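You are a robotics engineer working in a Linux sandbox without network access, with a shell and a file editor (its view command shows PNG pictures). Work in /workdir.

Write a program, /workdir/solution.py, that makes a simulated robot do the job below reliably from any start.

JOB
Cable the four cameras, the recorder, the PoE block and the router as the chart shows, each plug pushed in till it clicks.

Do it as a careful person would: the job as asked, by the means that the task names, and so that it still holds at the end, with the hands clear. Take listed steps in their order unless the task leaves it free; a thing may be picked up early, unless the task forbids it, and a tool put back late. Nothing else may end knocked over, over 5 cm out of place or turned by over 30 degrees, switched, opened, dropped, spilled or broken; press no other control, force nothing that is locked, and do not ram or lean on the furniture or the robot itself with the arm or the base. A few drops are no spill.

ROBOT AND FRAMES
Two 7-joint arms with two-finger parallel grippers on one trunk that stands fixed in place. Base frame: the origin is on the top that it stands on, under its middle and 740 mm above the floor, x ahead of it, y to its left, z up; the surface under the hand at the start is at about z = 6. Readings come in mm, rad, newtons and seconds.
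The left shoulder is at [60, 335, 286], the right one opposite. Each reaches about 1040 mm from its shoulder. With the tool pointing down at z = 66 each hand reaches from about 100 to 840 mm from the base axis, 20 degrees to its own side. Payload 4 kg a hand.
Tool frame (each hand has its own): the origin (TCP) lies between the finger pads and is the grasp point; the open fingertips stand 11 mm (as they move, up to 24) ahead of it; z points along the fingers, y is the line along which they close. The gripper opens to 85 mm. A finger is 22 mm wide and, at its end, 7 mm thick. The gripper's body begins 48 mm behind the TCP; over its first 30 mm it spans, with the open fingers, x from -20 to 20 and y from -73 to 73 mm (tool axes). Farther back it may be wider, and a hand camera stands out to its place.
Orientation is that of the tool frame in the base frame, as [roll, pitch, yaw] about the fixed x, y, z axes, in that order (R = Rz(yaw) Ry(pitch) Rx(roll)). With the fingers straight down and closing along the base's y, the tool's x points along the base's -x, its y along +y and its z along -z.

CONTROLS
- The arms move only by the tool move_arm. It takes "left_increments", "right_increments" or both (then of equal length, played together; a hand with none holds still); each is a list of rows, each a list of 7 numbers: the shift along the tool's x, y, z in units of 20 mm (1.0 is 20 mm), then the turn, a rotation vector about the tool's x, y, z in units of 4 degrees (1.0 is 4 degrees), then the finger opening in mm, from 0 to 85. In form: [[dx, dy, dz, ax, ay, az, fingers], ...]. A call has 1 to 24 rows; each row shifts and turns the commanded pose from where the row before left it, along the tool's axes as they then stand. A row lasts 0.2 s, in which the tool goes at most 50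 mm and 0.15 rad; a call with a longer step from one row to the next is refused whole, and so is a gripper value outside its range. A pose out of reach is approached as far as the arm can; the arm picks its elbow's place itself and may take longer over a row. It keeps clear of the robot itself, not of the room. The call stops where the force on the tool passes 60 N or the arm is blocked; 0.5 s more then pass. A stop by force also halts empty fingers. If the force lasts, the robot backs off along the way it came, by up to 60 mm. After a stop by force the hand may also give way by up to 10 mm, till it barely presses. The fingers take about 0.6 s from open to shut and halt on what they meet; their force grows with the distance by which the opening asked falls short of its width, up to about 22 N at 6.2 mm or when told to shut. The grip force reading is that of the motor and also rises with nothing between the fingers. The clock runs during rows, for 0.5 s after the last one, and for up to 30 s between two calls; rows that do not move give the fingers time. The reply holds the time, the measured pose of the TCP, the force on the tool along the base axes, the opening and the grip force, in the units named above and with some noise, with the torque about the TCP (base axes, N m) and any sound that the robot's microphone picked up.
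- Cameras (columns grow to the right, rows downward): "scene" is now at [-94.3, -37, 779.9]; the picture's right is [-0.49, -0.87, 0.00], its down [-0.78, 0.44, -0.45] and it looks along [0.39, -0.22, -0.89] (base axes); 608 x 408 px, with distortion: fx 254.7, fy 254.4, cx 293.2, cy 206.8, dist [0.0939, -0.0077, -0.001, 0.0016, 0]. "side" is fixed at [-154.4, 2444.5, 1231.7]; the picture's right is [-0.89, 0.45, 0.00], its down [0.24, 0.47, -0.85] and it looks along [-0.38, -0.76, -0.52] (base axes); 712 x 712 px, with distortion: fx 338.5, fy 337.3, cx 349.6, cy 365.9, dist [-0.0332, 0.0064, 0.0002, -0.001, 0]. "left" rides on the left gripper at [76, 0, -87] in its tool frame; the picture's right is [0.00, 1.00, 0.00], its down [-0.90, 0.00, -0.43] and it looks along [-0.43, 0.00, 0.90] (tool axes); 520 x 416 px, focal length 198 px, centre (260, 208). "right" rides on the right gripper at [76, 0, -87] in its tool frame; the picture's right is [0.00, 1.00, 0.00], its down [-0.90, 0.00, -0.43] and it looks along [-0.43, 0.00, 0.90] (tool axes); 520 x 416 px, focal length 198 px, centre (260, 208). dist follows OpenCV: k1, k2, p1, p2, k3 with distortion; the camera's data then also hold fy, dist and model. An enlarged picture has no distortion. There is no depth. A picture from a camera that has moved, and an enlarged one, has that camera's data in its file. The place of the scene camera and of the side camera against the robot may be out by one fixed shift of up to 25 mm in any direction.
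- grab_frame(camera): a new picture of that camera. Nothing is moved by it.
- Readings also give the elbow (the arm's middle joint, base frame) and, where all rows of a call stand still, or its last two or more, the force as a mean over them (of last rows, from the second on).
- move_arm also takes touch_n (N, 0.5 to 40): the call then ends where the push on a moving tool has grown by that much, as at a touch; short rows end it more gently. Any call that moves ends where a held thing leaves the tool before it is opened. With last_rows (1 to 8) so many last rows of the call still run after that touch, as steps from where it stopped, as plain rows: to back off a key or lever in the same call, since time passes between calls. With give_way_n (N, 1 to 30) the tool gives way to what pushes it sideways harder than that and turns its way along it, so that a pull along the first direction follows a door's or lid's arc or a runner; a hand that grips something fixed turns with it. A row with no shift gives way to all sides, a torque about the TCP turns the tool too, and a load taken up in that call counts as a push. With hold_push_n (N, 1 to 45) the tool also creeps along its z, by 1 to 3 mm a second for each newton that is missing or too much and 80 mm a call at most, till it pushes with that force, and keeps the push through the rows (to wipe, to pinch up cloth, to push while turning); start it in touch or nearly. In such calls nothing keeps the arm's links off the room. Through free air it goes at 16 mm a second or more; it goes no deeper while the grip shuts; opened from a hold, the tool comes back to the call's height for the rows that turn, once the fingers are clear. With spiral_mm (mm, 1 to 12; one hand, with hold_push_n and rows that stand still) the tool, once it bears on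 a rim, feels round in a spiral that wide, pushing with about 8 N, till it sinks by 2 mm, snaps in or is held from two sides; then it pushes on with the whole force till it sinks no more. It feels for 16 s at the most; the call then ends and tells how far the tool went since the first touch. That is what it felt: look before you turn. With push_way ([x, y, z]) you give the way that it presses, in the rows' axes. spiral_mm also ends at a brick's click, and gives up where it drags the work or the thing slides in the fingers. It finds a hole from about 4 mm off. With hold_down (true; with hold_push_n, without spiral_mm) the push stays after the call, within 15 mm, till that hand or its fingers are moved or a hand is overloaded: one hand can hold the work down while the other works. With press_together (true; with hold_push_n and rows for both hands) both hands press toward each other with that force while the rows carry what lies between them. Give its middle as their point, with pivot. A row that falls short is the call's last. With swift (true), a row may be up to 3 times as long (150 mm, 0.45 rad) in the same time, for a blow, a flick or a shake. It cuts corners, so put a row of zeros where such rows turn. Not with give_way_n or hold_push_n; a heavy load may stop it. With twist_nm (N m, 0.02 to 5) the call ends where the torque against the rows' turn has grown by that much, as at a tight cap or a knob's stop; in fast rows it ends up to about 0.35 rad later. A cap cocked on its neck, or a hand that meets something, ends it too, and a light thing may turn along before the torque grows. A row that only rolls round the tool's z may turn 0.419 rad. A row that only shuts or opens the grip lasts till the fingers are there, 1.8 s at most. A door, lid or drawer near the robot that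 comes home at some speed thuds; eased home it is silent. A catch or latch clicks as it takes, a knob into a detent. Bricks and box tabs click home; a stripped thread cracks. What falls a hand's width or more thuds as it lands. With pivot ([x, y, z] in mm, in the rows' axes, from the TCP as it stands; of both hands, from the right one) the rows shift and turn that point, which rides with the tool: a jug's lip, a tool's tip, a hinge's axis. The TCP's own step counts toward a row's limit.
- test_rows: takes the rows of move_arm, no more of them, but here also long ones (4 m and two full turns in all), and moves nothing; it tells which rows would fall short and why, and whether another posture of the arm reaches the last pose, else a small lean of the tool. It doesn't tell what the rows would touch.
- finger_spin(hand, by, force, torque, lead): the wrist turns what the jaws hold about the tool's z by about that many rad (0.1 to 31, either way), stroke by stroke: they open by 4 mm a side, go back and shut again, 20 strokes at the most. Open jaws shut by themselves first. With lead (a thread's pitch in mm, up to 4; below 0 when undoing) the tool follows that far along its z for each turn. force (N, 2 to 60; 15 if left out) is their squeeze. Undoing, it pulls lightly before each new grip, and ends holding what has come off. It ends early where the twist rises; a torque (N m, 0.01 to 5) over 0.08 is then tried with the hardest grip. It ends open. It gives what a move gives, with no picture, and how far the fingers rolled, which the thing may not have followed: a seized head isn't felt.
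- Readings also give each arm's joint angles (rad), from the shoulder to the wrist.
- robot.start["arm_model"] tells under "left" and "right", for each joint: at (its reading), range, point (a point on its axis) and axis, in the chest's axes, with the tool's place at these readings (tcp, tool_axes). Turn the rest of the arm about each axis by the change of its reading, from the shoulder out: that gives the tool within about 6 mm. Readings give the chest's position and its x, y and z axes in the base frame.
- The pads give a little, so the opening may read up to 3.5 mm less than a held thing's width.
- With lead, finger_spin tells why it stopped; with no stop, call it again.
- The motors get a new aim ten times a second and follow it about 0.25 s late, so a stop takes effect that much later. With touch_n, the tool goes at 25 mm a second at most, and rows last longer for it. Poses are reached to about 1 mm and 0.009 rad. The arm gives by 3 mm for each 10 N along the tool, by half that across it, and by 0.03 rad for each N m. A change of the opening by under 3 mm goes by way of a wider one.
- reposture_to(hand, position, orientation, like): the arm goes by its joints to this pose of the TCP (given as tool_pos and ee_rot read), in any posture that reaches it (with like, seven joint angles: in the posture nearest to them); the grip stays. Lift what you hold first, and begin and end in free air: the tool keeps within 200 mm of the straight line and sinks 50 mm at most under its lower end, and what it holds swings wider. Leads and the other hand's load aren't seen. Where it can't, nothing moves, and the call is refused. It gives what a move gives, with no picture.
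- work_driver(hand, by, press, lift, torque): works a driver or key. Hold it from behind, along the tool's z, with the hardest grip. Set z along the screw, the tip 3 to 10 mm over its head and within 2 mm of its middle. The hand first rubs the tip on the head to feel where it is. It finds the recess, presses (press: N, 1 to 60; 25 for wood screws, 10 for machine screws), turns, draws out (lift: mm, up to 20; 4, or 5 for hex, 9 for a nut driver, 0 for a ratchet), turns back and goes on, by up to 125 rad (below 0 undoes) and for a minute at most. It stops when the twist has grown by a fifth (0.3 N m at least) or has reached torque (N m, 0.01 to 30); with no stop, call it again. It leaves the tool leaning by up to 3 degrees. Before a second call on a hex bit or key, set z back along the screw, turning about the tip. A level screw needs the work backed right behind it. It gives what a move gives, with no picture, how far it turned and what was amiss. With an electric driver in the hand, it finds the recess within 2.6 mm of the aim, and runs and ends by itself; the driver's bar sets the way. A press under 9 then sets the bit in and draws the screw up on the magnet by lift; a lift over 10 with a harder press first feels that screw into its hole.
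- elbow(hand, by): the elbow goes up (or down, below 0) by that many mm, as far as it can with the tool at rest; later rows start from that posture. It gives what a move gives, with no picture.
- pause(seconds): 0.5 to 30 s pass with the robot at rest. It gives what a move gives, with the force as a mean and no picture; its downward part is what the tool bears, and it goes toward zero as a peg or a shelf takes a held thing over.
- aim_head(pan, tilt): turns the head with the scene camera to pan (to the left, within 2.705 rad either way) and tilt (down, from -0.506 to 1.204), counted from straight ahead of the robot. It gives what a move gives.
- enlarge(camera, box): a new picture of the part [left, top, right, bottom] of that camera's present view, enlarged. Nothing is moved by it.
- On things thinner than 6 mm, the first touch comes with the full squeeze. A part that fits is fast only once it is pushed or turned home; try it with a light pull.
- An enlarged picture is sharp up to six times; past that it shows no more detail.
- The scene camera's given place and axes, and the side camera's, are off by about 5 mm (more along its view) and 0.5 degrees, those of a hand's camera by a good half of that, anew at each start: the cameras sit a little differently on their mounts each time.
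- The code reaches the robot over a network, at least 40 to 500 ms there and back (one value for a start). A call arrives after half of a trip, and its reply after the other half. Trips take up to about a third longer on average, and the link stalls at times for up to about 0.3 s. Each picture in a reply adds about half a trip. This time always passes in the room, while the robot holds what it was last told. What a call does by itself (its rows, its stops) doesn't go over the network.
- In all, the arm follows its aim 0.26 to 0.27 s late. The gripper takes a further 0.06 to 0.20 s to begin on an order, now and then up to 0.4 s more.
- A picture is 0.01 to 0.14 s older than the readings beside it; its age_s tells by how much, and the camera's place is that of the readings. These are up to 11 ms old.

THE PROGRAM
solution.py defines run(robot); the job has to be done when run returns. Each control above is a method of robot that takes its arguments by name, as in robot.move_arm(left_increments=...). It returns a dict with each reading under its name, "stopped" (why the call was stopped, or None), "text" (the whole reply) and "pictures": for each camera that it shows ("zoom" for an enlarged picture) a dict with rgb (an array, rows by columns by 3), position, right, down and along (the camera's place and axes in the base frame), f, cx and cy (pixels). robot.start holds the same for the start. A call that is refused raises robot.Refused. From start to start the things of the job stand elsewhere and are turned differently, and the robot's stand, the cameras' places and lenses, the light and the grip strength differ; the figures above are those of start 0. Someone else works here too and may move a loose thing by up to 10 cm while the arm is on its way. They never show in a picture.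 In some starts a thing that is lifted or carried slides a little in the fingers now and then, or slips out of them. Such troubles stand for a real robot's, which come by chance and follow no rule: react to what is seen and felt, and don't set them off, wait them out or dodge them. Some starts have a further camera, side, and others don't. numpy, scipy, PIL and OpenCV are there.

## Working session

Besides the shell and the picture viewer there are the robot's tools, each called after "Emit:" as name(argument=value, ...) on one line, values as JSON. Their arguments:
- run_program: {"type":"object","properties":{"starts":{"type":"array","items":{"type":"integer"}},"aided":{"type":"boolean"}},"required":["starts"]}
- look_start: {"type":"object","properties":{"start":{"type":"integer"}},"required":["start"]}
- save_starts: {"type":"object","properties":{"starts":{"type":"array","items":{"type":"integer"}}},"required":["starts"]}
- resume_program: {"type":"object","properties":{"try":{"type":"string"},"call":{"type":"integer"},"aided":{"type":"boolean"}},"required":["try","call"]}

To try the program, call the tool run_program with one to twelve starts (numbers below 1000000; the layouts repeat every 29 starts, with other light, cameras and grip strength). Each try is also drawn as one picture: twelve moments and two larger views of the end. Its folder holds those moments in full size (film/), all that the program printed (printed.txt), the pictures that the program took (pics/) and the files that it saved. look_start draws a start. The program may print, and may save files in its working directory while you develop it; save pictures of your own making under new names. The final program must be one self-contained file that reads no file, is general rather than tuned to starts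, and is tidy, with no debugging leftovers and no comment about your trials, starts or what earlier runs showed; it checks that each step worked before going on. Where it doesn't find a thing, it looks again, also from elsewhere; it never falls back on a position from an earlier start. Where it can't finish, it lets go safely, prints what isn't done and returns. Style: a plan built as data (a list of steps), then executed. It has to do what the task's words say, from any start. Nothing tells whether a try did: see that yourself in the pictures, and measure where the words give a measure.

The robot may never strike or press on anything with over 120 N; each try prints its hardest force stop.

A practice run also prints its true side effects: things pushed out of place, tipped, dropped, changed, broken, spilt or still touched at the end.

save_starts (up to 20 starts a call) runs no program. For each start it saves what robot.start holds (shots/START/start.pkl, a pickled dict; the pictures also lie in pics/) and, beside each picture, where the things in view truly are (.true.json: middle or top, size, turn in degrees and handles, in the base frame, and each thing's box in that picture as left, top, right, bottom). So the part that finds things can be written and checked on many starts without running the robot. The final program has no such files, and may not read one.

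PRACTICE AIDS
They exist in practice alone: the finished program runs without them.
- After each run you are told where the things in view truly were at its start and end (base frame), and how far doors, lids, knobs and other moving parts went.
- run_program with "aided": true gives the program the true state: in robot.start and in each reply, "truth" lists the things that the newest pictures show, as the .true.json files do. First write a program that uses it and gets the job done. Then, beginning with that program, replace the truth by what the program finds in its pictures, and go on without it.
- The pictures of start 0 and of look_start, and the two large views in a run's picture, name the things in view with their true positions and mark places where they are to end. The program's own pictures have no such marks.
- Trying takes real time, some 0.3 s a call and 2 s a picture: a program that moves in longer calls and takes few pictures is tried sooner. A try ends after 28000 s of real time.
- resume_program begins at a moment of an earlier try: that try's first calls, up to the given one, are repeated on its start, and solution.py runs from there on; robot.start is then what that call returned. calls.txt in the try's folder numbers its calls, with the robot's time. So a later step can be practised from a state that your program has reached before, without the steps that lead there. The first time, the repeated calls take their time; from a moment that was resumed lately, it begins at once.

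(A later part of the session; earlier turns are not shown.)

```bash
cd /workdir; cat src/d_arm.py
```

```text
# ---------------------------------------------------------------- the arms

FRAME, FOCAL = np.array([520, 416]), 198.2
HAND_BALLS = np.array([[76, 0, -87, 25], [-30, 0, -120, 25], [45, 0, -165, 25], [0, 0, -125, 40],
                       [0, 38, -55, 22], [0, -38, -55, 22], [0, 20, -20, 15], [0, -20, -20, 15],
                       [0, 10, 10, 11], [0, -10, 10, 11]], float)
LINK_MARGINS = np.interp(np.arange(17), (5, 10), (28, 0))   # the elbow's place is less sure than the wrist's
JOINT_MARGINS = np.array([0.225, 0.2, 0.225, 0.1, 0.225, 0.15, 0.225])   # nearer to its ends, a joint pushes the elbow aside
MAST_BALLS = np.array([[-z / 9, 0, z, 45] for z in range(0, 800, 60)], float)


def link_balls(*joints):
    """Balls (x, y, z, radius) along the links from joint to joint."""
    joints = np.broadcast_arrays(*joints)
    points = np.concatenate([np.linspace(a, b, 7, axis=-2)[..., 1:, :] for a, b in zip(joints, joints[1:])], -2)
    return np.concatenate([points, np.full_like(points[..., :1], 46)], -1)


def hand_balls(tool):
    return np.column_stack([tool(HAND_BALLS[:, :3]), HAND_BALLS[:, 3]])


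def gap_between(balls, others):
    """The least gap from each set of balls to the others."""
    gaps = (cdist(balls[..., :3].reshape(-1, 3), others[:, :3]) - others[:, 3]).min(1)
    return (gaps.reshape(balls.shape[:-1]) - balls[..., 3]).min(-1)


def shoulder_freedom(q):
    """Where this is small, the elbow is hard to foresee."""
    return np.hypot(np.sin(q[..., 1]), np.cos(q[..., 2]))


def stations_of(route):
    return [route[0], *(step for start, goal in zip(route, route[1:]) for step in start.towards(goal, 40, 7))]


STEERING, NO_WAY = 1.5, 1e4   # the costs of swinging the elbow aside, and of what cannot be done


def tolls(rooms, least):
    """The cost of postures with those kinds of room."""
    return (10 * np.exp(-np.maximum(rooms, -10) / 6) + NO_WAY * (rooms < least)).sum(0)


class Course:
    """For each posture that an arm can have at each station of its way, what the rest of the way costs."""

    def __init__(self, arm, stations, other, joints=None):
        postures, elbows = arm.chain.postures(stations)
        self.stations, self.postures = stations, postures.reshape(len(stations), -1, 7)
        rooms = arm.rooms(postures, elbows, stations, other).reshape(-1, *self.postures.shape[:2])
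        least = 5 if joints is None else np.minimum(-10, rooms[:, :1, self.nearest(0, joints), None] - 3)
        own_costs = tolls(rooms, least) + np.tile(0.2 * SWIVELS ** 2 + 30 * (SWIVELS / SWIVELS[-1]) ** 16, 4)
        own_costs += 5 * ndimage.gaussian_filter1d((own_costs >= NO_WAY) * 1.0, 1.5)   # the elbow may stray a little
        apart = np.abs(np.subtract.outer(*[np.arange(rooms.shape[2])] * 2))
        steering = STEERING * (apart > 0) + 0.05 * apart
        self.leeway, self.costs, self.aims = rooms[0], np.zeros_like(own_costs), np.zeros(own_costs.shape, int)
        next_postures, next_costs = self.postures[-1], 6 * own_costs[-1]   # the arm stays a while at the end
        for i in reversed(range(len(stations))):
            jumps, barred = cdist(self.postures[i], next_postures), own_costs[i] >= NO_WAY
            breaks = (np.abs(np.diff(self.postures[i], axis=0)).max(1) > 1) | barred[1:] | barred[:-1]
            parts = np.cumsum(np.append(0, breaks | (stations[i].p[2] < 80)))
            options = next_costs[jumps.argmin(1)] + NO_WAY * (jumps.min(1) > 1.2) + steering + NO_WAY * (parts[:, None] != parts)
            self.aims[i], self.costs[i] = options.argmin(1), own_costs[i] + options.min(1)
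            next_postures, next_costs = self.postures[i], self.costs[i]

    def nearest(self, index, q):
        return np.linalg.norm(self.postures[index] - q, axis=1).argmin()

    def cost(self, q):
        return self.costs[0, self.nearest(0, q)]

    def beginnings(self):
        """The best posture to begin in, for each branch."""
        best = self.costs[0].reshape(4, -1).argmin(1) + np.arange(4) * len(SWIVELS)
        return self.postures[0, best[self.costs[0, best] < NO_WAY]]

    def steering(self, q):
        """The postures by which the elbow is to be swung aside before the arm sets out."""
        now = self.nearest(0, q)
        aim = self.aims[0, now]
        return self.postures[0, np.linspace(now, aim, 1 + (abs(aim - now) + 4) // 5).round().astype(int)[1:]]

    def free_run(self, chain, q, last):
        """The station up to which the elbow can be left to itself."""
        doubt = -10
        for index in range(1, last + 1):
            q = chain.follow(q, self.stations[index])
            now = self.nearest(index, q)
            doubt += 4 if shoulder_freedom(q) > 0.45 else 20
            strays = np.abs(self.postures[index, now] - q).max() > 0.3
            if strays or self.costs[index, now] >= NO_WAY or self.leeway[index, now] < doubt:
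                return max(1, index - 1)
            if self.aims[index, now] != now:
                return index
        return last


class Arm:
    def __init__(self, cell, name):
        self.cell, self.name = cell, name
        self.chain = Chain(cell.reply['arm_model'][name], np.array(cell.reply['chest position']))
        self.side = np.sign(self.chain.shoulder[1])
        self.opening = float(np.clip(self.reading('opening'), 0, 85))
        self.correction, self.shift = Pose(), np.zeros(3)
        self.other, self.parked = None, False
        self.rest = (350, 480, 380) if self.side > 0 else (370, -330, 380)
        self.row = None        # the row's pose by this arm's readings
        self.load = None       # the pose of what it holds, in the tool's frame
        self.aim = self.pose   # the commanded pose; the hand lands a little off it, anew with each move

    def reading(self, what):
        return np.array(self.cell.reply[f'{self.name}_{what}'], float)

    @property
    def pose(self):
        return Pose(self.reading('tool_pos'), Rotation.from_euler('xyz', self.reading('ee_rot')).as_matrix())

    @property
    def joints(self):
        return self.reading('joint angles')

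    def body(self, q=None):
        points, _, tool = self.chain.forward(self.joints if q is None else q)
        return np.vstack([link_balls(*points[1:6:2], tool(-165 * Z)), hand_balls(tool)])

    # ------------------------------------------------------------ planning

    def pedestal(self):
        return np.array([[*self.chain.shoulder[:2], z, 48] for z in range(40, 300, 60)])

    def rooms(self, q, elbows, tools, other):
        """The room (mm) of postures: of links and hand to the surroundings and to the robot, and in the joints."""
        wrists, flanges = (np.array([[tool(-back * Z)] for tool in tools]) for back in (self.chain.lengths[2], 165))
        links = link_balls(self.chain.shoulder, elbows, wrists, flanges)[:, None, :, 1:]
        hands = np.array([[[hand_balls(tool)]] for tool in tools])
        fixed, row = np.vstack([MAST_BALLS, self.other.pedestal(), other]), self.cell.row
        gaps = [FAR if row is None else (room_at(row.inverse()(balls[..., :3])) - balls[..., 3] - margin).min(-1)
                for balls, margin in ((links, LINK_MARGINS), (hands, 0))]
        ends = ((np.minimum(q - self.chain.low, self.chain.high - q) - JOINT_MARGINS) * [200, 200, 200, 400, 200, 200, 200]).min(-1)
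        return np.array(np.broadcast_arrays(
            gaps[0], 40 + 10 * gaps[1],
            np.minimum(gap_between(links, fixed), gap_between(hands, fixed)) - 10,
            np.minimum(gap_between(links[..., -7:, :], self.pedestal()), gap_between(hands, self.pedestal())) - 10,
            np.maximum(ends, ends / 4), np.minimum(8 + 50 * shoulder_freedom(q), 12 + 80 * np.abs(q[..., 5]))))

    def rooms_in(self, postures):
        """The same for a run of postures, leaving out the joints."""
        points, _, tools = zip(*map(self.chain.forward, postures))
        return self.rooms(np.array(postures)[:, None, None], np.array(points)[:, 3:4], tools, self.other.body())[:4, :, 0, 0]

    def course(self, route):
        """The course from where the arm is."""
        return Course(self, stations_of([self.aim, *route]), self.other.body(), self.joints)

    def can(self, route):
        """Whether the arm has room for the route, once the other one is out of the way."""
        at_rest = self.other.chain.postures([hand_at(self.other.rest)])[0][0, 0, len(SWIVELS) // 2]
        return len(Course(self, stations_of(route), self.other.body(None if self.other.parked else at_rest)).beginnings()) > 0

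    def can_now(self, route):
        """Whether it has room for the route from where it is, without a change of posture."""
        return Course(self, stations_of([self.aim, *route]), self.other.body()).cost(self.joints) < NO_WAY

    def swing(self, goal):
        """The postures on the way to the goal by the joints, and the tool's poses in them."""
        postures = np.linspace(self.joints, goal, 3 + int(np.abs(goal - self.joints).max() * 6))[1:]
        return postures, [self.chain.forward(q)[2] for q in postures]

    def swing_cost(self, goal):
        postures, tools = self.swing(goal)
        low = any(tool.p[2] < 110 for tool in tools)
        return tolls(self.rooms_in(postures), 0).sum() + NO_WAY * low + 3 + 1.5 * np.abs(goal - self.joints).max()

    # ------------------------------------------------------------ moving

    def move(self, *route, mm=40, rest=0, opening=None, **options):
        """Goes along the route in straight lines, mm to a row, and rests for some rows; tells if it got there."""
        self.opening, self.parked = self.opening if opening is None else float(opening), False
        poses, rows, stopped = [self.aim], [], None
        for start, goal in zip((self.aim, *route), route):
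            for step in start.towards(goal, mm, min(7.0, max(2.0, mm / 4))):
                change = poses[-1].inverse() * step
                shift = np.round(change.p / 20, 2)   # the robot takes rows to two decimals
                swing = np.round(np.degrees(Rotation.from_matrix(change.R).as_rotvec()) / 4, 2)
                rows.append([*shift.tolist(), *swing.tolist(), self.opening])
                poses.append(poses[-1] * Pose(shift * 20, Rotation.from_rotvec(np.radians(swing * 4)).as_matrix()))
        rows += [[0.0] * 6 + [self.opening]] * rest
        for first in range(0, len(rows), 24):
            stopped = self.cell.call('move_arm', **{f'{self.name}_increments': rows[first:first + 24]}, **options)['stopped']
            if stopped:
                note('   stopped', self.name, re.sub(r'.*hand.: |the |tool |\(.*?\)', '', stopped)[:150], self.pose, self.reading('contact_force'))  #dev
                break
        self.aim = poses[-1]
        if stopped:
            row = re.search(r'row (\d+)', stopped)
            row = first + int(row[1]) if row else len(poses)
            touched = 'asked' in stopped and row < len(poses)
            self.aim = poses[row - 1].nearest_towards(poses[row], self.pose) if touched else self.pose
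        if route:
            off = self.aim.inverse() * self.pose
            self.aim = self.aim.between(self.pose, 0.2 if np.linalg.norm(off.p) < 2.5 and angle_of(off.R) < 1.5 else 1)
        if stopped and 'left the tool' in stopped:
            self.load = None
            raise Trouble(f'the {self.name} hand lost what it held')
        if not stopped and np.linalg.norm(self.pose.p - poses[-1].p) >= 12: note('   SHORT', self.name, poses[-1], self.pose, self.joints)  #dev
        return not stopped and np.linalg.norm(self.pose.p - poses[-1].p) < 12

    def nudge(self, *route, force, mm=20, opening=None):
        """Goes slowly along the route till it meets that force; tells whether it got to the end."""
        return self.move(*route, mm=mm, opening=opening, touch_n=force)

    def grip(self, opening, rows=4):
        self.move(opening=opening, rest=rows)
        return float(self.reading('opening'))

    def drift(self, stations, **options):
        """Goes by the stations with the elbow left to itself, if that stays well away from everything."""
        postures = list(itertools.accumulate(stations, self.chain.follow, initial=self.joints))
        rooms = self.rooms_in(postures)
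        note('   DRIFT', self.name, rooms.min(1))  #dev
        if (rooms.min(1) < np.minimum((30, -10, -10, -10), rooms[:, 0] - 3)).any():
            raise Trouble(f'the {self.name} arm has no room for its way')
        return self.move(*stations, **options)

    def steer(self, route, then=(), **options):
        """Goes along the route, swinging the elbow aside where it lacks room for that or for what comes then."""
        stations, beyond = stations_of([self.aim, *route])[1:], stations_of([route[-1], *then])[1:]
        while True:
            course = Course(self, [self.aim, *stations, *beyond], self.other.body(), self.joints)
            if course.cost(self.joints) >= NO_WAY:
                if not beyond:
                    return self.drift(stations, **options)
                note('   NO WAY BEYOND', self.name)  #dev
                beyond = []
                continue
            for q in course.steering(self.joints):
                self.reposture(course.stations[0], q)
                note('   steered', self.name, q, self.joints - q)  #dev
            if not stations:
                return True
            count = course.free_run(self.chain, self.joints, len(stations))
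            if not self.move(*stations[:count], **options):
                return False
            if course.leeway[count, course.nearest(count, self.joints)] < 15: note('   LEEWAY', course.leeway[count, course.nearest(count, self.joints)], self.joints)  #dev
            stations = stations[count:]

    def travel(self, *route, then=(), opening=None):
        """Goes through free air along the route, in a posture that also suits the poses that come then."""
        for _ in range(2):
            course = self.course([*route, *then])
            cost = course.cost(self.joints)
            note('   travel', self.name, route[-1], 'cost', cost)  #dev
            if cost > min(course.costs[0].min() + 15, 100):
                route = self.change_posture(route, then, min(cost, NO_WAY))
            if not self.steer(route, then, mm=41, rest=1, opening=opening):
                raise Trouble(f'the {self.name} hand did not get where it was sent')
            if self.course(then).cost(self.joints) < NO_WAY:
                return
            route = route[-1:]

    def change_posture(self, route, then, cost):
        """Takes a posture that costs less, over the route's start or high up, if there is one; gives the route that is left."""
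        first = next((i for i, pose in enumerate(route) if np.linalg.norm((pose.p - self.aim.p)[:2]) > 3), len(route) - 1)
        aloft, risen = (470, 200 * self.side, 420), self.aim.at_height(max(self.aim.p[2], 140))
        starts = [route[first].at_height(max(route[first].p[2], z)) for z in (140, 280)] + [Pose(aloft, route[first].R)]
        courses = [Course(self, stations_of([start, *route[first:], *then]), self.other.body()) for start in starts]
        choices = [(course.cost(q), q) for course in courses for q in course.beginnings()]
        for stop in (None, aloft, (480, 330 * self.side, 560), (520, 60 * self.side, 330)):
            if not any(rest + (40 if stop else 8) < cost for rest, _ in choices):
                break
            with suppress(Trouble):
                self.steer(self.way_to(stop) if stop else [risen], mm=41)
            total, q = min(((rest + self.swing_cost(q), q) for rest, q in choices), key=lambda choice: choice[0])
            if total < min(cost, NO_WAY if stop else min(rest for rest, _ in choices) + 40):
                note('   reposture', self.name, q, stop, total)  #dev
                self.swing_to(q)
                return route[first:]
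        return route

    def reposture(self, pose, q):
        self.cell.call('reposture_to', hand=self.name, position=pose.p.tolist(), like=q.tolist(),
                       orientation=Rotation.from_matrix(pose.R).as_euler('xyz').tolist())
        self.aim, self.parked = self.pose, False

    def swing_to(self, q, splits=3):
        """Goes to the posture by the joints, in parts where the robot refuses the whole."""
        tools, half = self.swing(q)[1], (self.joints + q) / 2
        path = np.array([tool.p for tool in tools])
        chord = np.linspace(self.pose.p, path[-1], len(path) + 1)[1:]
        if not splits:
            return self.reposture(tools[-1], q)
        if np.linalg.norm(path - chord, axis=1).max() < 170 and path[:, 2].min() > chord[:, 2].min() - 40:
            with suppress(Trouble):
                return self.reposture(tools[-1], q)
        self.swing_to(half, splits - 1)
        self.swing_to(q, splits - 1)

    def way_to(self, point):
        """The easiest route up and to the point, with the fingers down."""
        risen, heading = self.aim.at_height(max(self.aim.p[2], 150)), wrapped(self.aim.heading + 180)
        routes = [[risen, hand_at(point, heading)] for heading in (0, -45, 45, -90, 90, heading)]
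        return min(routes, key=lambda route: self.course(route).cost(self.joints))

    def park(self):
        """Goes up and out to its own side."""
        if not self.parked:
            self.travel(*self.way_to(self.rest))
            self.parked = True

    # ------------------------------------------------------------ looking

    def view(self, picture):
        return View(picture, float(self.reading('opening')), self.correction, self.shift)

    def look(self, target, width):
        """An enlarged picture that spans about width (mm) at the target."""
        seen = (self.pose * CAMERA * self.correction).inverse()(target)
        half = np.clip(width / np.linalg.norm(seen) * FOCAL / FRAME[0], 1 / 6, 1) * FRAME / 2
        middle = np.clip(seen[:2] / max(seen[2], 1.0) * FOCAL + FRAME / 2, half, FRAME - half)
        box = np.round(np.concatenate([middle - half, middle + half])).astype(int).tolist()
        return self.view(self.cell.call('enlarge', camera=self.name, box=box)['pictures']['zoom'])

    def learn_camera(self):
        """Looks at the recorder from several sides to learn how the camera sits, and where the row is."""
        row = self.cell.row
        middle = row(RECORDER_MARKS[[0, -1]].mean(0))
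        poses = [hand_at(middle + offset, heading, lean) for offset, heading, lean in (
            ((40, 80, 110), 0, 0), ((20, 0, 75), -45, 0), ((10, 0, 95), 0, 14), ((20, 0, 75), 45, 0), ((40, -80, 110), 0, 0))]
        self.travel(self.pose.at_height(max(self.pose.p[2], 220)), poses[0].at_height(220), then=poses, opening=85)
        views, offsets = [], []
        for pose in poses:
            self.travel(pose)
            views.append(self.look(middle, 215))
            keep(views[-1], f'{self.name}_cal')  #dev
            offsets.append((self.pose * CAMERA).p - views[-1].given.p)
        self.shift = np.mean(offsets, 0)
        self.correction, self.row = calibrate([View(view.picture, 85, shift=self.shift) for view in views], row)
        self.cell.row = self.row
```

```bash
cd /workdir; cat src/f_holds.py
```

```text
# ---------------------------------------------------------------- holding things

# The hand's pose in the thing's frame, the thing's width, how much higher the fingers may grip it, and the entries.
Grip = namedtuple('Grip', 'hold width slack entries')
# How awkward a way in is, the opening on the way down, and the poses through which the hand then slides to its hold.
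Entry = namedtuple('Entry', 'cost opening slide', defaults=[()])

HOLDER_LEAN, JOIN_LEAN = -32, 27   # the hands that join a socket and a plug lean away from each other
LOW = 0.8                          # the height of the fingertips over the bench


def tips_at(point, lean, width):
    """The hand's pose when its fingers, shut on that width, end over the point and reach down to it."""
    return hand_at(point, 0, lean).moved(z=11 * abs(np.sin(np.radians(lean)))).ahead(z=-fingertips(width))


def plug_hold(lean):
    """The hand's pose in a plug's frame: as low as the bench allows, and just clear of a port's face."""
    front = np.clip(5.5 + 29 * np.tan(np.radians(lean)), -1, 2.5 + max(lean, 0) / 27)
    return tips_at((front - 11 * np.cos(np.radians(lean)), 0, LOW - 5), lean, 13)


def socket_hold(lean):
    """The hand's pose in a socket's frame; all leans share the spot on which the pads press."""
    return hand_at((14, 0, 17 - SOCKET_AXIS), 0, lean).ahead(z=6.5 - fingertips(21))


def lean_of(load):
    return np.degrees(np.arctan2(load.R[2, 0], -load.R[0, 0]))


def lying(plug):
    """A plug's pose as it is gripped: flat on the bench, unless it plainly lies on something or its cable does."""
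    dip = np.clip(plug.angles[1], -5, 25) * (abs(plug.angles[1]) > 5)
    return Pose.at(plug.p, plug.heading, dip).at_height(max(plug.p[2] if plug.p[2] > 7 else 5, 4 + dip / 3))


def boot_grip(scene, plug, colour, lean):
    """A grip on the plug's boot, from above or, where that is crowded, by sliding up along its cable."""
    def crowding(place, opening, weight):
        tip, finger = opening / 2 + 8, opening / 2 + 15
        return sum(share * scene.covered(place, (-12.5, 12.5), y, but=colour) for inner, outer, share in
                   ((opening / 2 - 2, tip, weight), (tip, finger, 1 / 60)) for y in ((inner, outer), (1 - outer, 1 - inner)))

    plug, hold = lying(plug), plug_hold(lean)
    tips = hold([0, 0, fingertips(13)])
    buried = scene.covered(plug, (-17, 2), (-5, 6), but=colour) / 7
    weight = 1 / 50 if plug.p[2] > 7 else 1 / 10   # a raised plug is gripped above what it lies on
    above = min(Entry((28 - opening) / 8 + 2 * buried + crowding(plug.ahead(tips[0]), opening, weight), opening)
                for opening in (28, 23, 19))
    places = scene.trace(colour, plug)[:14]
    slide = [plug.inverse() * place * tips_at((0, 0, LOW - 5), lean, 13) for place in places]
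    crossed = np.cumsum([scene.covered(place, (-2, 3), (-7, 8), but=colour) for place in places]) / 40
    entries = [Entry(2 + index / 7 + 20 * min(1, buried + crossed[index]) + crowding(places[index], 11, 1 / 10), 11, slide[index::-2])
               for index in range(1, len(places), 2)]
    entries = [above, *sorted((entry for entry in entries if entry.cost < 15), key=lambda entry: entry.cost)[:2]]
    return Grip(hold, 13, max(2, 1.3 - tips[2]), sorted(entries, key=lambda entry: entry.cost))


def cable_grip(scene, plug, colour, lean):
    """A grip on the cable behind the plug, where it lies most free; None if the cable doesn't show."""
    def crowding(entry):
        index, place = entry
        return index + scene.covered(place, (-14, 15), (-16, 17), but=colour)

    places = scene.trace(colour, plug)[2:]
    if not places:
        return None
    _, place = min(enumerate(places), key=crowding)
    return Grip(lying(plug).inverse() * place.at_height(0) * tips_at((0, 0, LOW), lean, 5), 5, 2.5, [Entry(0, 16)])


def reach_in(arm, thing, grip, entry):
    """Brings the fingers to both sides of a thing; tells whether they got there."""
    start, *slide = [thing * pose for pose in (*entry.slide, grip.hold)]
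    up = np.cross(thing.level().R[:, 0], thing.R[:, 1])
    if not (arm.nudge(start.moved(*32 * up), start.moved(*16 * up), force=5, opening=entry.opening) and arm.nudge(start, force=3, mm=2.5)):
        note('touched', arm.pose.p - start.p)  #dev
        arm.move(arm.pose.moved(z=1.2))
    higher = max(0, arm.aim.p[2] - start.p[2])
    if higher > grip.slack or not slide:
        return higher <= grip.slack
    arm.grip(grip.width + 7, 3)
    arm.nudge(*(pose.moved(z=higher) for pose in slide), force=5, mm=5)
    note('slid in', arm.pose.p - slide[-1].p, arm.reading('contact_force'))  #dev
    keep(arm.look(thing.p, 110), 'slid')  #dev
    return np.linalg.norm(arm.pose.p - slide[-1].moved(z=higher).p) < 4.5


def take(arm, thing, grip, shut=0, spare=0):
    """Gets the fingers to a thing and shuts them on it; it may prove wider by what is spare."""
    for entry in grip.entries:
        note('entry', entry.cost, entry.opening, len(entry.slide))  #dev
        if reach_in(arm, thing, grip, entry):
            break
        arm.nudge(arm.aim.at_height((thing * grip.hold).p[2] + 32), force=8)
    else:
        raise Trouble("something lay in the fingers' way")
    began, force = arm.cell.reply['time'], arm.reading('contact_force')
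    width = arm.grip(shut, 5)
    note('take', arm.name, width, arm.pose.p - (thing * grip.hold).p, arm.reading('contact_force'), arm.cell.reply['time'] - began)  #dev
    pinched = arm.cell.reply['time'] - began > 4.5 or np.linalg.norm(arm.reading('contact_force') - force) > 5
    if pinched or not -2.5 < width - grip.width < grip.width / 5 + 1 + spare:
        raise Trouble('the fingers did not shut on the thing as they should')
    arm.load = arm.pose.inverse() * thing


def pick_up(arm, scene, plug, colour, grip):
    """Takes a plug just off the bench, first drawing it out from under any lead that lies across its nose."""
    take(arm, lying(plug), grip)
    drawn = lying(plug).ahead((-28 if grip.width > 10 else -48) * scene.is_crossed(plug, colour, 0 if grip.width > 10 else -25))
    carry(arm, [drawn.moved(z=2), drawn.moved(z=25)])


def see_held(arm, colour):
    """Measures how the plug sits in the fingers, and makes sure that it can go into a port like that."""
    pattern, lean = held_pattern(colour), lean_of(arm.load)
    expected = arm.pose * Pose(arm.load.p * (1, 0, 1), hand_at((0, 0, 0), 0, lean).R.T)
    view = arm.look(expected([8, 0, 0]), 85)
    keep(view, 'held_' + colour, load=(arm.load.p, arm.load.R))  #dev
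    pose, score = pattern.fit([view], expected, (7, 1.5, 2, 0, 12, 3), (1.2, 0.6))
    pose, share = pattern.refine([view], pose, expected, (3, 1, 1.5, 1, 8, 2))
    ray = expected(8 * X) - view.camera.p
    pose = pose.moved(*0.75 * ray * (ray @ (expected(8 * X) - pose(8 * X))) / (ray @ ray))   # one view hardly tells distance
    front = (pose.inverse() * arm.pose)([[-11, 0, fingertips(13)], [-11, 0, fingertips(13) - 30]])[:, 0].max()
    note('held', colour, expected.inverse() * pose, score, share, 'front', front)  #dev
    if share < 0.25 or front > TIP - SEATED - 0.5 or not 11 < arm.reading('opening') < 15.5:
        raise Trouble(f'the {colour} plug does not sit well in the fingers')
    arm.load = arm.pose.inverse() * pose
    return view


def carry(arm, way, then=None):
    """Takes what the hand holds along the way, pulling only lightly; a long way names the poses that come then."""
    route, later = ([pose * arm.load.inverse() for pose in poses] for poses in (way, then or ()))
    if not (arm.nudge(*route, force=9) if then is None else arm.steer(route, later, mm=21, touch_n=9)):
        raise Trouble('a cable was caught on its way')


def rise(arm):
    """Lifts an empty hand clear, backing out of any cable that it has caught."""
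    start = arm.aim
    for x, y in ((0, 0), (30, 0), (-30, 30), (-30, -30)):
        if arm.nudge(start.moved(x, y), start.moved(x, y).at_height(max(start.p[2], 150)), force=8):
            return
        arm.nudge(start, force=8, opening=40)


def put_down(arm, height):
    """Lowers what the hand holds until it rests; gives the height at which it does."""
    def lowered(z):
        return arm.aim.moved(z=min(0, z - (arm.pose * arm.load).p[2]))

    if arm.nudge(lowered(height + 14), force=5):
        arm.nudge(lowered(height - 1), force=2.5, mm=2.5)
    return (arm.pose * arm.load).p[2]


def let_go(arm):
    arm.grip(min(85, max(arm.opening, arm.reading('opening') + 9)))
    arm.load = None
    arm.nudge(arm.aim.moved(z=45), force=8)


# ---------------------------------------------------------------- pushing a plug in

class Port:
    """An opening for a plug; that of a held socket goes with the hand that holds it."""

    def __init__(self, pose, holder=None):
        self.holder, self.place = holder, holder.pose.inverse() * pose if holder else pose

    @property
    def pose(self):
        return self.holder.pose * self.place if self.holder else self.place


def tip_in(arm, port):
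    return (port.pose.inverse() * arm.pose * arm.load)(TIP * X)


def tip_to(arm, port, depth, y=0.0, z=0.0):
    return port.pose.ahead(depth - TIP, y, z) * arm.load.inverse()


def poke(arm, port, y, z, clicks):
    """Pushes the plug lightly against that spot of the port; tells whether it is in and has locked."""
    tip = tip_in(arm, port)
    clear = np.clip(tip[0], -4.5, 0) - 2.5
    way = [tip_to(arm, port, clear, *tip[1:]), tip_to(arm, port, clear, y, z)]
    if port.holder:   # a stop by force would make the holder give way, so the arms' own give limits this push
        arm.move(*way, tip_to(arm, port, 4, y, z), mm=2.5, rest=3)
        note('probe', np.array([y, z]), tip_in(arm, port), arm.reading('contact_force'), port.holder.reading('contact_force'))  #dev
        way = []
    if way or port.pose.R[:, 0] @ arm.reading('contact_force') > -4.5:
        arm.nudge(*way, tip_to(arm, port, SEATED + 4, y, z), force=7, mm=1.5)
        note('poke', np.array([y, z]), tip_in(arm, port), arm.reading('contact_force'), arm.cell.clicks - clicks)  #dev
    if not 11 < arm.reading('opening') < 15.5:
        raise Trouble('the plug slipped from the fingers')
    if tip_in(arm, port)[0] > 4 and arm.cell.clicks == clicks:
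        arm.nudge(tip_to(arm, port, SEATED + 6, y, z), force=13, mm=1.5)
        note('harder', tip_in(arm, port), arm.reading('contact_force'), arm.cell.clicks - clicks)  #dev
    (depth, *aside), clicked = tip_in(arm, port), arm.cell.clicks > clicks
    if clicked and depth > SEATED - 4:
        return True
    if not clicked and (depth > SEATED + 2.5 or np.abs(aside).max() > (3.5 if depth > 4 else 8)):
        raise Trouble('the plug went past its port')
    if (clicked or depth > 4) and not arm.nudge(tip_to(arm, port, depth - 14, y, z), force=8, mm=1.5):
        note('holds', tip_in(arm, port), arm.reading('contact_force'), arm.cell.clicks - clicks)  #dev
        arm.nudge(tip_to(arm, port, depth, y, z), force=12, mm=1.5)
        return clicked or depth > SEATED - 2.5
    return False


def push_in(arm, sight, rounds):
    """Tries the spots where the hole most likely is, till the plug clicks; sight() looks and gives the port."""
    steps, clicks = np.arange(-4, 4.1, 0.2), arm.cell.clicks
    y, z = np.meshgrid(steps, steps, indexing='ij')
    likely, untried = (1 + (y / 1.0) ** 2 + (z / 1.6) ** 2) ** -2.5, np.ones_like(y)
    for _ in range(rounds):
        port = sight()
        for _ in range(7):
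            best = ndimage.gaussian_filter(likely * untried, 2.5).argmax()
            if poke(arm, port, y.flat[best], z.flat[best], clicks):
                return
            _, hit_y, hit_z = tip_in(arm, port)
            untried *= 1 - 0.92 * np.exp(-((y - hit_y) / 0.65) ** 4 - ((z - hit_z) / 0.65) ** 4)
        untried **= 0.6
        arm.nudge(tip_to(arm, port, -10), force=8, mm=4)
    raise Trouble('the plug did not click')
```

```bash
cd /workdir; sed -n 1,430p src/g_job.py
```

```text
# ---------------------------------------------------------------- the robot at its bench

# The chart: each lead's colour and its two ports, the left one first.
CHART = {'white': ('camera A', 'recorder PoE 1'),
         'orange': ('camera C', 'recorder PoE 3'),
         'red': ('camera B', 'recorder PoE 2'),
         'black': ('recorder LAN', 'router 1'),
         'pink': ('PoE block 1', 'camera D'),
         'purple': ('router 2', 'PoE block uplink')}

SURVEY_X = -130                             # how far before the row the leads lie as a rule
TILES = [(SURVEY_X, y) for y in (-430, -160, 110)]   # three views along the row show the whole bench
LOOSE = 17.5                                # an opening at which a held socket can swivel in the fingers
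STANDBY = Pose.at((-150, -30, 75), dip=20)  # where a plug waits while its socket is being taken hold of


def socket_place(name, y):
    """Where a socket lies at that y along the row, as far forward as its cable reaches."""
    return np.array([FEET - np.sqrt(CABLE ** 2 - (y - SOCKETS[name]) ** 2), y, SOCKET_AXIS])


def place_of(port):
    return socket_place(port, (87 + SOCKETS[port]) / 2) if port in SOCKETS else np.array(PORTS[port], float)


class Cell:
    """The robot, what it last reported, and which ports have their plugs."""

    def __init__(self, robot):
        self.robot, self.reply, self.row, self.clicks, self.seated = robot, robot.start, None, 0, set()
        LOG[:] = [self]  #dev
        self.left, self.right = Arm(self, 'left'), Arm(self, 'right')
        self.left.other, self.right.other = self.right, self.left
        self.sockets = {name: Socket(self, name) for name in SOCKETS}

    def call(self, control, **arguments):
        if self.reply['time'] > CAP: note('CAP'); raise SystemExit  #dev
        try:
            reply = getattr(self.robot, control)(**arguments)
        except self.robot.Refused as refusal:
            note('   refused', str(refusal)[:200])  #dev
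            raise Trouble(f'the robot refused {control}') from refusal
        self.n = getattr(self, "n", 0) + 1  #dev
        if control != 'enlarge': pickle.dump((self.n, control, arguments, {k: v for k, v in reply.items() if k not in ('pictures', 'truth', 'text', 'arm_model')}), open('trace.pkl', 'ab'))  #dev
        if control != 'enlarge':
            self.reply = reply
        if reply.get('heard') not in (None, 'snap'): note('   HEARD', reply.get('heard'))  #dev
        self.clicks += 'snap' in str(reply.get('heard'))
        return reply

    def port(self, name):
        return self.row * Pose(place_of(name))

    def arms_for(self, y):
        """Both arms, the one that suits that y better first."""
        return sorted((self.left, self.right), key=lambda arm: arm.side * (100 - y) + 100 * arm.parked)

    def learn(self):
        """Finds the row of devices, and learns how each hand's camera sits."""
        arms = self.left, self.right
        for heading in (0, 25, -25):
            if all(arm.row is None for arm in arms):
                self.row = find_row([arm.look(arm.pose([0, 0, 200]), 2000) for arm in arms])
            note('row', self.row)  #dev
            try:
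                for arm in arms:
                    if arm.row is None:
                        arm.other.park()
                        arm.learn_camera()
                return
            except Trouble as trouble:
                note('TROUBLE', trouble)  #dev
                for arm in arms:
                    arm.travel(arm.pose.at_height(350), hand_at((450, 200 * arm.side - 50, 350), heading))
        raise Trouble('the recorder was not found')

    def survey(self, spot):
        """Looks down on the bench about that spot before the row."""
        middle = self.row([*np.clip(spot, (-220, -480), (SURVEY_X, 200)), 0])
        arm = self.arms_for(middle[1])[0]
        arm.other.park()
        arm.travel(arm.pose.at_height(max(arm.pose.p[2], 150)), hand_at(middle + (45, 0, 290)), opening=85)
        view = arm.look(middle, 500)
        keep(view, 'survey')  #dev
        return Scene(view, self.row, middle[:2] - (190, 250), middle[:2] + (190, 250), 1.0)

    def free(self, arm):
        """Puts down what a hand holds, a plug well before the ports, and lifts the hand clear."""
        with suppress(Trouble):
            if arm.load is not None:
                ahead = self.row.inverse()(arm.pose(arm.load.p))[0] + 60
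                if arm.reading('opening') < 17 and ahead > 1:
                    arm.nudge(arm.pose.moved(x=-ahead), force=6)
                put_down(arm, 5.5)
        with suppress(Trouble):
            if arm.load is not None or arm.pose.p[2] < 70:
                arm.grip(min(85, max(arm.opening, arm.reading('opening') + 9)))
                arm.load = None
            if arm.pose.p[2] < 140:
                rise(arm)

    def attempt(self, action, *arguments):
        """Tells whether the action worked; if it didn't, the hands let go safely."""
        try:
            action(*arguments)
            return True
        except Trouble as trouble:
            note('TROUBLE', trouble)  #dev
        except Exception: import traceback; note('TROUBLE CRASH', traceback.format_exc()[-600:])  #dev
        self.free(self.right)
        self.free(self.left)
        for arm in (self.left, self.right, self.left):
            if gap_between(self.left.body(), self.right.body()) < 30:
                with suppress(Trouble):
                    arm.park()
        return False


# ---------------------------------------------------------------- the two kinds of port

def plug_in(cell, arm, colour, name):
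    """Pushes the held plug into a device's port."""
    def sight():
        port = arm.row * Pose(PORTS[name])
        arm.move(tip_to(arm, Port(port), -10))
        seen, score = OPENING.fit([see_held(arm, colour)], port, (0, 2.5, 2.5, 0, 0, 0), (1.0, 0.6))
        note('opening', port.inverse() * seen, score)  #dev
        return Port(seen if score > 0.4 else port)

    push_in(arm, sight, 4)
    cell.seated.add(name)
    let_go(arm)


class Socket:
    """A bullet camera's loose socket, which the left hand handles."""

    def __init__(self, cell, name):
        self.cell, self.name, self.holder = cell, name, cell.left
        self.caught = False   # whether a cable is known to hold it back

    def find(self):
        """A view of the socket, its pose, and the other socket's if that shows."""
        arm, row, views, other = self.holder, self.cell.row, [], None
        for x, y, heading in ((95, 90, 0), (80, 150, -25), (80, 30, 25)):
            arm.travel(arm.pose.at_height(max(arm.pose.p[2], 190)), hand_at(row([x, y, 190]), heading), opening=85)
            views.append(arm.look(row([80, 90, 20]), 300))
            keep(views[-1], 'sockets')  #dev
            sockets = find_sockets(views[-1], row)
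            other = next((pose for name, pose in sockets.items() if name != self.name), other)
            if self.name in sockets:
                return views[-1], sockets[self.name], other
        fallen = other and find_fallen_socket(views, row, other)
        if fallen is None:
            raise Trouble(f'the socket of {self.name} was not found')
        return views[0], fallen, other

    def place(self, y):
        return self.cell.row * Pose(socket_place(self.name, y))

    def route(self, socket, lean):
        """The hand's way to the socket, and with that to where it is held."""
        hand, place = socket * socket_hold(lean), self.place(87)
        return [hand.ahead(z=-140), hand.ahead(z=-50), hand, hand.moved(z=30), place.moved(z=30) * socket_hold(lean),
                place * socket_hold(lean), place * socket_hold(HOLDER_LEAN + 6)]

    def lean_for(self, socket):
        """A lean at which the hand has room to take the socket, or None."""
        to_row = self.cell.row.inverse()
        if room_at(to_row(socket([(x, y, 15) for x in (3, 25) for y in (-27, 27)]))).min() < 1:
            return None
        leans = (20, 28, 10) if to_row(socket.p)[0] > 125 else (10, 0, 20)
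        return next((lean for lean in leans if self.holder.can(self.route(socket, lean))), None)

    def slide(self, socket):
        """Slides the socket, under the shut fingers' tips, forward and away from the devices beside it."""
        arm, (x, y, _) = self.holder, self.cell.row.inverse()(socket.p)
        lean = 25 * (x > 100)
        top = tips_at(socket(LABEL + 2 * X) + lean / 3 * X, lean, 0)
        way = self.cell.row.R @ np.clip((max(10, min(x - 15, 70)) - x, 87 + np.clip(87 - y, -12, 12) - y, 0), -45, 45)
        arm.travel(top.ahead(z=-110), top.ahead(z=-40), then=[top, top.moved(*way)], opening=0)
        arm.nudge(top.moved(z=12), force=4)
        arm.nudge(top.moved(z=-4), force=3, mm=2.5)
        note('SLIDE', x, y, way, arm.pose.p - top.p)  #dev
        arm.move(arm.aim.moved(*way), mm=3, hold_push_n=4, push_way=(-top.R[2]).tolist())
        note('slid', arm.pose.p - top.p, arm.reading('contact_force'))  #dev
        arm.nudge(arm.pose.ahead(z=-40), force=8)

    def make_room(self):
        """Finds the socket, sliding it till the hand can take it; gives what find does, and the hand's lean."""
        for _ in range(4):
            view, socket, other = self.find()
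            lean = self.lean_for(socket.level())
            if lean is not None:
                return view, socket, other, lean
            self.slide(socket.level())
        raise Trouble(f'the hand has no room at the socket of {self.name}')

    def grip(self, socket, other, lean, rolled):
        """A grip from above or, where the other socket lies close by, by sliding in between the two."""
        def crowding(x, opening):
            if other is None:
                return 0
            body = np.abs(socket.inverse()(other(grid((0, 30), (-10, 11)))) - (14 + x) * X)
            return ((body[:, 0] < 13) & (body[:, 1] < opening / 2 + 11)).sum() / 8

        hold, wide = socket_hold(lean), 35 if rolled else 28
        entries = [Entry(crowding(0, wide), wide)]
        for x, opening in ((26, 22), (38, 14), (-27, 14)):
            way = [hold.moved(x), hold.moved(x / 2)]
            if (room_at(self.cell.row.inverse()((socket * way[0])(HAND_BALLS[:, :3]))) - HAND_BALLS[:, 3]).min() > -3:
                entries.append(Entry(2 + (x < 0) + crowding(x, opening), opening, way))
        return Grip(hold, 21, 3, sorted(entries, key=lambda entry: entry.cost)[:3])

    def approach(self, view, socket, lean):
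        """Brings the hand over the socket; gives its pose after a closer look."""
        arm, route = self.holder, self.route(socket.level(), lean)
        arm.travel(route[0], then=route[1:], opening=34)
        if not arm.nudge(route[1], force=5):
            raise Trouble(f'the way to the socket of {self.name} is blocked')
        if abs(socket.angles[2]) > 80:
            return socket
        views = [view, arm.look(socket(LABEL), 90)]
        keep(views[1], 'socket')  #dev
        socket, score = fit_socket(views, socket, (6, 4, 8, 25, 15, 12), 320)
        note('socket near', self.cell.row.inverse() * socket, score, 'lean', lean)  #dev
        if score < 0.4:
            raise Trouble(f'the socket of {self.name} is no longer where it was seen')
        return socket

    def as_gripped(self, socket, lean):
        """The socket's pose once the fingers have squared it up; the hand rolls with it as far as there is room."""
        roll, middle = socket.angles[2], socket(BODY)
        resting = 10 * np.abs(turn(X, roll * (abs(roll) > 12))[2]).sum()
        middle[2] = middle[2] if middle[2] > resting + 2 else resting
        tilts = np.arange(min(abs(roll) - 6, 40), 5, -4) if 12 < abs(roll) < 80 else []
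        *rolled, level = (Pose.at(middle, socket.heading, 0, tilt * np.sign(roll)).ahead(*-BODY) for tilt in (*tilts, 0))
        hold = socket_hold(lean)
        return next((pose for pose in rolled if self.holder.can_now([pose * hold.moved(z=32), pose * hold])), level)

    def take(self):
        """Takes the socket just off the bench with its label up; gives the other socket's pose if that shows."""
        view, socket, other, lean = self.make_room()
        arm, socket = self.holder, self.approach(view, socket, lean)
        roll, socket = socket.angles[2], self.as_gripped(socket, lean)
        rolled = abs(roll) > 12
        note('gripped as', roll, self.cell.row.inverse() * socket)  #dev
        take(arm, socket, self.grip(socket, other, lean, rolled), shut=0 if rolled or self.caught else LOOSE, spare=4.5 * rolled)
        arm.load = Pose(arm.load.p * (1, 0, 1), socket_hold(lean).R.T)
        carry(arm, [socket.moved(z=32)])
        if rolled:
            label = arm.pose * arm.load * Pose(LABEL)
            view = arm.look(label.p, 90)
            keep(view, 'rolled', load=(arm.load.p, arm.load.R))  #dev
            note('label', label_mask(view, label(grid((-6, 7), (-6, 7)))[None]).mean(), arm.reading('opening'))  #dev
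            if arm.reading('opening') > 23.5 or label_mask(view, label(grid((-6, 7), (-6, 7)))[None]).mean() < 0.25:
                self.roll_back(np.sign(roll), other)
                raise Trouble(f'the socket of {self.name} lay on its side')
        return other

    def roll_back(self, side, other):
        """Rolls the held socket back from that side as far as the hand can, ready to be put down."""
        arm = self.holder
        place = self.place(70 if other is None or self.cell.row.inverse()(other.p)[1] > 87 else 95).moved(x=25, z=24)
        carry(arm, [place.moved(z=30)])
        for roll, back, heading in itertools.product(range(65, 20, -10), (0, 45, 90), (10, -15, 35)):
            goal = place.moved(x=back) * Pose.at((0, 0, 0), side * heading, 0, -side * roll)
            way = [goal.level().moved(z=30), goal.moved(z=30), goal]
            if arm.can_now([pose * arm.load.inverse() for pose in way]):
                note('ROLL BACK', self.cell.row.inverse() * goal)  #dev
                return carry(arm, way, then=[])

    def draw_to(self, goal, force):
        """Draws the held socket to the goal, giving its cable slack where that catches; tells whether it got there."""
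        for _ in range(3):
            if self.holder.nudge(goal * self.holder.load.inverse(), force=force):
                return True
            self.holder.nudge(self.holder.pose.moved(x=20), force=10)
        return False

    def check_caught(self):
        """A socket that lies right behind the other one has that one's cable in its opening."""
        self.holder.other.park()
        _, socket, other = self.find()
        self.caught = other is not None and np.linalg.norm(other(45 * X) - socket.p) < 25

    def pull_free(self):
        """Works the held socket off a cable that is caught in its opening."""
        y = 87 + 0.65 * (SOCKETS[self.name] - 87)
        up = self.draw_to(self.cell.row * Pose.at((82, y, 88), dip=20), force=17)
        keep(self.holder.look(self.holder.pose.p, 200), 'raised')  #dev
        self.caught = not self.draw_to(self.place(y).at_height(35), force=17)
        note('PULLED', up, not self.caught)  #dev
        keep(self.holder.look(self.holder.pose.p, 200), 'parted')  #dev

    def set_down(self, scene, colour, other):
        """Lays the held socket flat on the bench, clear of the other one and of the leads."""
        def crowding(y):
            place = self.place(y)
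            cost = scene.covered(place, (-45, 30), (-17, 18), but=colour) / 10 + abs(y - place_of(self.name)[1]) / 10
            if other is not None:
                taken = other(grid((-45 if self.cell.seated & SOCKETS.keys() else 0, 50), (0, 1)))
                cost += 2 * max(0, 34 - cdist(place(grid((-20, 30), (0, 1))), taken).min())
            return cost + max(0, abs(y - 87) - 18) / 3

        arm, choices = self.holder, list(range(57, 118, 6))
        while choices:
            y = min(choices, key=crowding)
            choices = [later for later in choices if abs(later - y) > 15]
            if not self.draw_to(self.place(y).moved(z=30), force=7):
                self.caught = True
                raise Trouble(f'the cable of {self.name} is caught')
            height = put_down(arm, SOCKET_AXIS)
            note('landed', self.cell.row.inverse() * arm.pose * arm.load, arm.reading('contact_force'))  #dev
            if height < SOCKET_AXIS + 3:
                arm.nudge(arm.aim.moved(y=np.clip(y, 69, 105) - y), force=6, mm=5)
                arm.move(arm.aim.moved(x=5 * (arm.reading('contact_force')[0] > 2.2)), mm=5)
                return
            arm.nudge(arm.aim.moved(z=25), force=8)
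        raise Trouble(f'the socket of {self.name} found no flat place')

    def hold(self, scene, colour):
        """Holds the socket on the bench, facing forward, with the hand leaning out of the plug's way."""
        arm, other = self.holder, self.take()
        if self.caught:
            self.pull_free()
        self.set_down(scene, colour, other)
        if arm.opening != LOOSE:
            arm.move(arm.aim.moved(x=4), mm=5)
            arm.grip(LOOSE)
        socket = arm.aim * arm.load
        leans = np.linspace(lean_of(arm.load), HOLDER_LEAN, 7)[1:]
        if not arm.nudge(*(socket * socket_hold(lean) for lean in leans), force=12, mm=12):
            raise Trouble(f'the hand could not lean over the socket of {self.name}')
        self.flatten((socket.at_height(SOCKET_AXIS) * socket_hold(HOLDER_LEAN)).p[2] - 3.7)
        note('pressed', socket.inverse() * arm.pose * socket_hold(HOLDER_LEAN).inverse(), arm.reading('contact_force'))  #dev
        arm.load = arm.pose.inverse() * socket.at_height(SOCKET_AXIS)
        arm.grip(0)
        self.see()

    def flatten(self, height):
        """Presses the socket, which has tipped with the hand, flat on the bench; the hand sinks to that height meanwhile."""
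        for _ in range(11):
            self.holder.move(self.holder.aim.moved(z=-1.5), mm=1, rest=3)
            note('   press', self.holder.pose.p[2], self.holder.reading('contact_force'))  #dev
            force = self.holder.reading('contact_force')[2]
            if force > (8 if self.holder.pose.p[2] < height else 19):
                break
        self.holder.move(self.holder.aim.moved(z=max(1.5, (force - 5) / 3)), mm=1, rest=3)

    def see(self):
        """Measures how the socket lies in the holder's fingers; gives the view."""
        holder = self.holder
        expected = (holder.pose * holder.load).level().at_height(SOCKET_AXIS)
        view = holder.look(expected([-5, 0, 5]), 85)
        keep(view, 'holder', load=(holder.load.p, holder.load.R))  #dev
        socket, score = SOCKET.fit([view], expected, (9, 2, 0, 0, 0, 4), (1.5, 0.7))
        socket, share = SOCKET.refine([view], socket, socket, (3, 3, 0.01, 0.01, 0.01, 2))
        front = (socket.inverse() * holder.pose)([11, 0, fingertips(21)])[0]
        note('socket held', expected.inverse() * socket, score, share, 'front', front)  #dev
        if score < 0.4 or front < -2.5 or not 18.5 < holder.reading('opening') < 23.5:
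            raise Trouble(f'the socket of {self.name} does not sit well in the fingers')
        holder.load = holder.pose.inverse() * socket
        return view

    def sight(self, arm, colour):
        """The socket's port by the plug hand's readings: the holder sees how far it is, the plug hand how high."""
        holder = self.holder
        arm.move(tip_to(arm, Port(holder.pose * holder.load), -9))
        behind, above = see_held(arm, colour), self.see()
        plug, latch = arm.pose * arm.load, with_latch(Pattern(), 1.0)
        seen, score = latch.fit([above], plug, (6, 4, 0, 0, 0, 0), (1.2, 0.6))
        seen, share = latch.refine([above], seen, seen, (3, 3, 0.01, 0.01, 0.01, 0.5))
        note('plug from holder', plug.inverse() * seen, score, share)  #dev
        port = (holder.pose * holder.load).moved(*(plug(TIP * X) - seen(TIP * X)) * (score > 0.3))
        seen, score = NOTCH.fit([behind], port.moved(z=2), (0, 2, 5, 0, 0, 0), (0.8, 0.5))
        note('notch', port.inverse() * seen, score)  #dev
        return Port(seen if score > 0.58 else port.moved(z=0.5), holder)

    def join(self, arm, colour, scene):
        """Pushes the plug that the arm holds into the socket, and lays the two where the other socket has room."""
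        for tries_left in (4, 3, 2, 1, 0):
            try:
                self.hold(scene, colour)
                socket = self.holder.pose * self.holder.load
                carry(arm, [socket.ahead(-TIP - 45, 0, 30), socket.ahead(-TIP - 10)])
                push_in(arm, lambda: self.sight(arm, colour), 2)
                break
            except Trouble as trouble:
                note('TROUBLE', trouble)  #dev
                if not tries_left or arm.load is None:
                    raise
            plug = arm.aim * arm.load
            if plug.p[2] < 60:
                carry(arm, [plug.ahead(-25), plug.ahead(-50).at_height(45), self.cell.row * STANDBY])
            self.cell.free(self.holder)
            see_held(arm, colour)
        self.cell.seated.add(self.name)
        let_go(self.holder)
        rise(self.holder)
        for name in SOCKETS.keys() - self.cell.seated:
            self.make_way(arm, socket, self.cell.sockets[name])
        self.holder.park()
        let_go(arm)

    def make_way(self, arm, socket, other):
        """Takes the socket aside by its plug, so that the other one has room in the middle."""
        y, aside = self.cell.row.inverse()(socket.p)[1], 52
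        with suppress(Trouble):
            other_x, other_y, _ = self.cell.row.inverse()(other.find()[1](BODY))
            if other_y < y if other_x < 90 else y > 90:
                aside = 125
        arm.nudge(arm.aim.moved(z=12), arm.aim.moved(x=4, y=aside - y, z=12), force=7)
        put_down(arm, SOCKET_AXIS)


# ---------------------------------------------------------------- a lead on its way

HANG = 320   # a lead that is held this high by one plug hangs clear of the bench
PORT_LEANS, RELAY_LEANS = (0, -10, 12), (0, -12, 15, -25, 28, -38)
PLUG_LINE = np.outer([-30, -18, -5, 8], X)

Trip = namedtuple('Trip', 'arm lean lookout way')
Pick = namedtuple('Pick', 'cost plug port kind trip')   # with no trip to its port, the plug is only laid elsewhere


def side_of(colour, port):
    """On which side of the plug for that port the other one lies: 1 for its left."""
```

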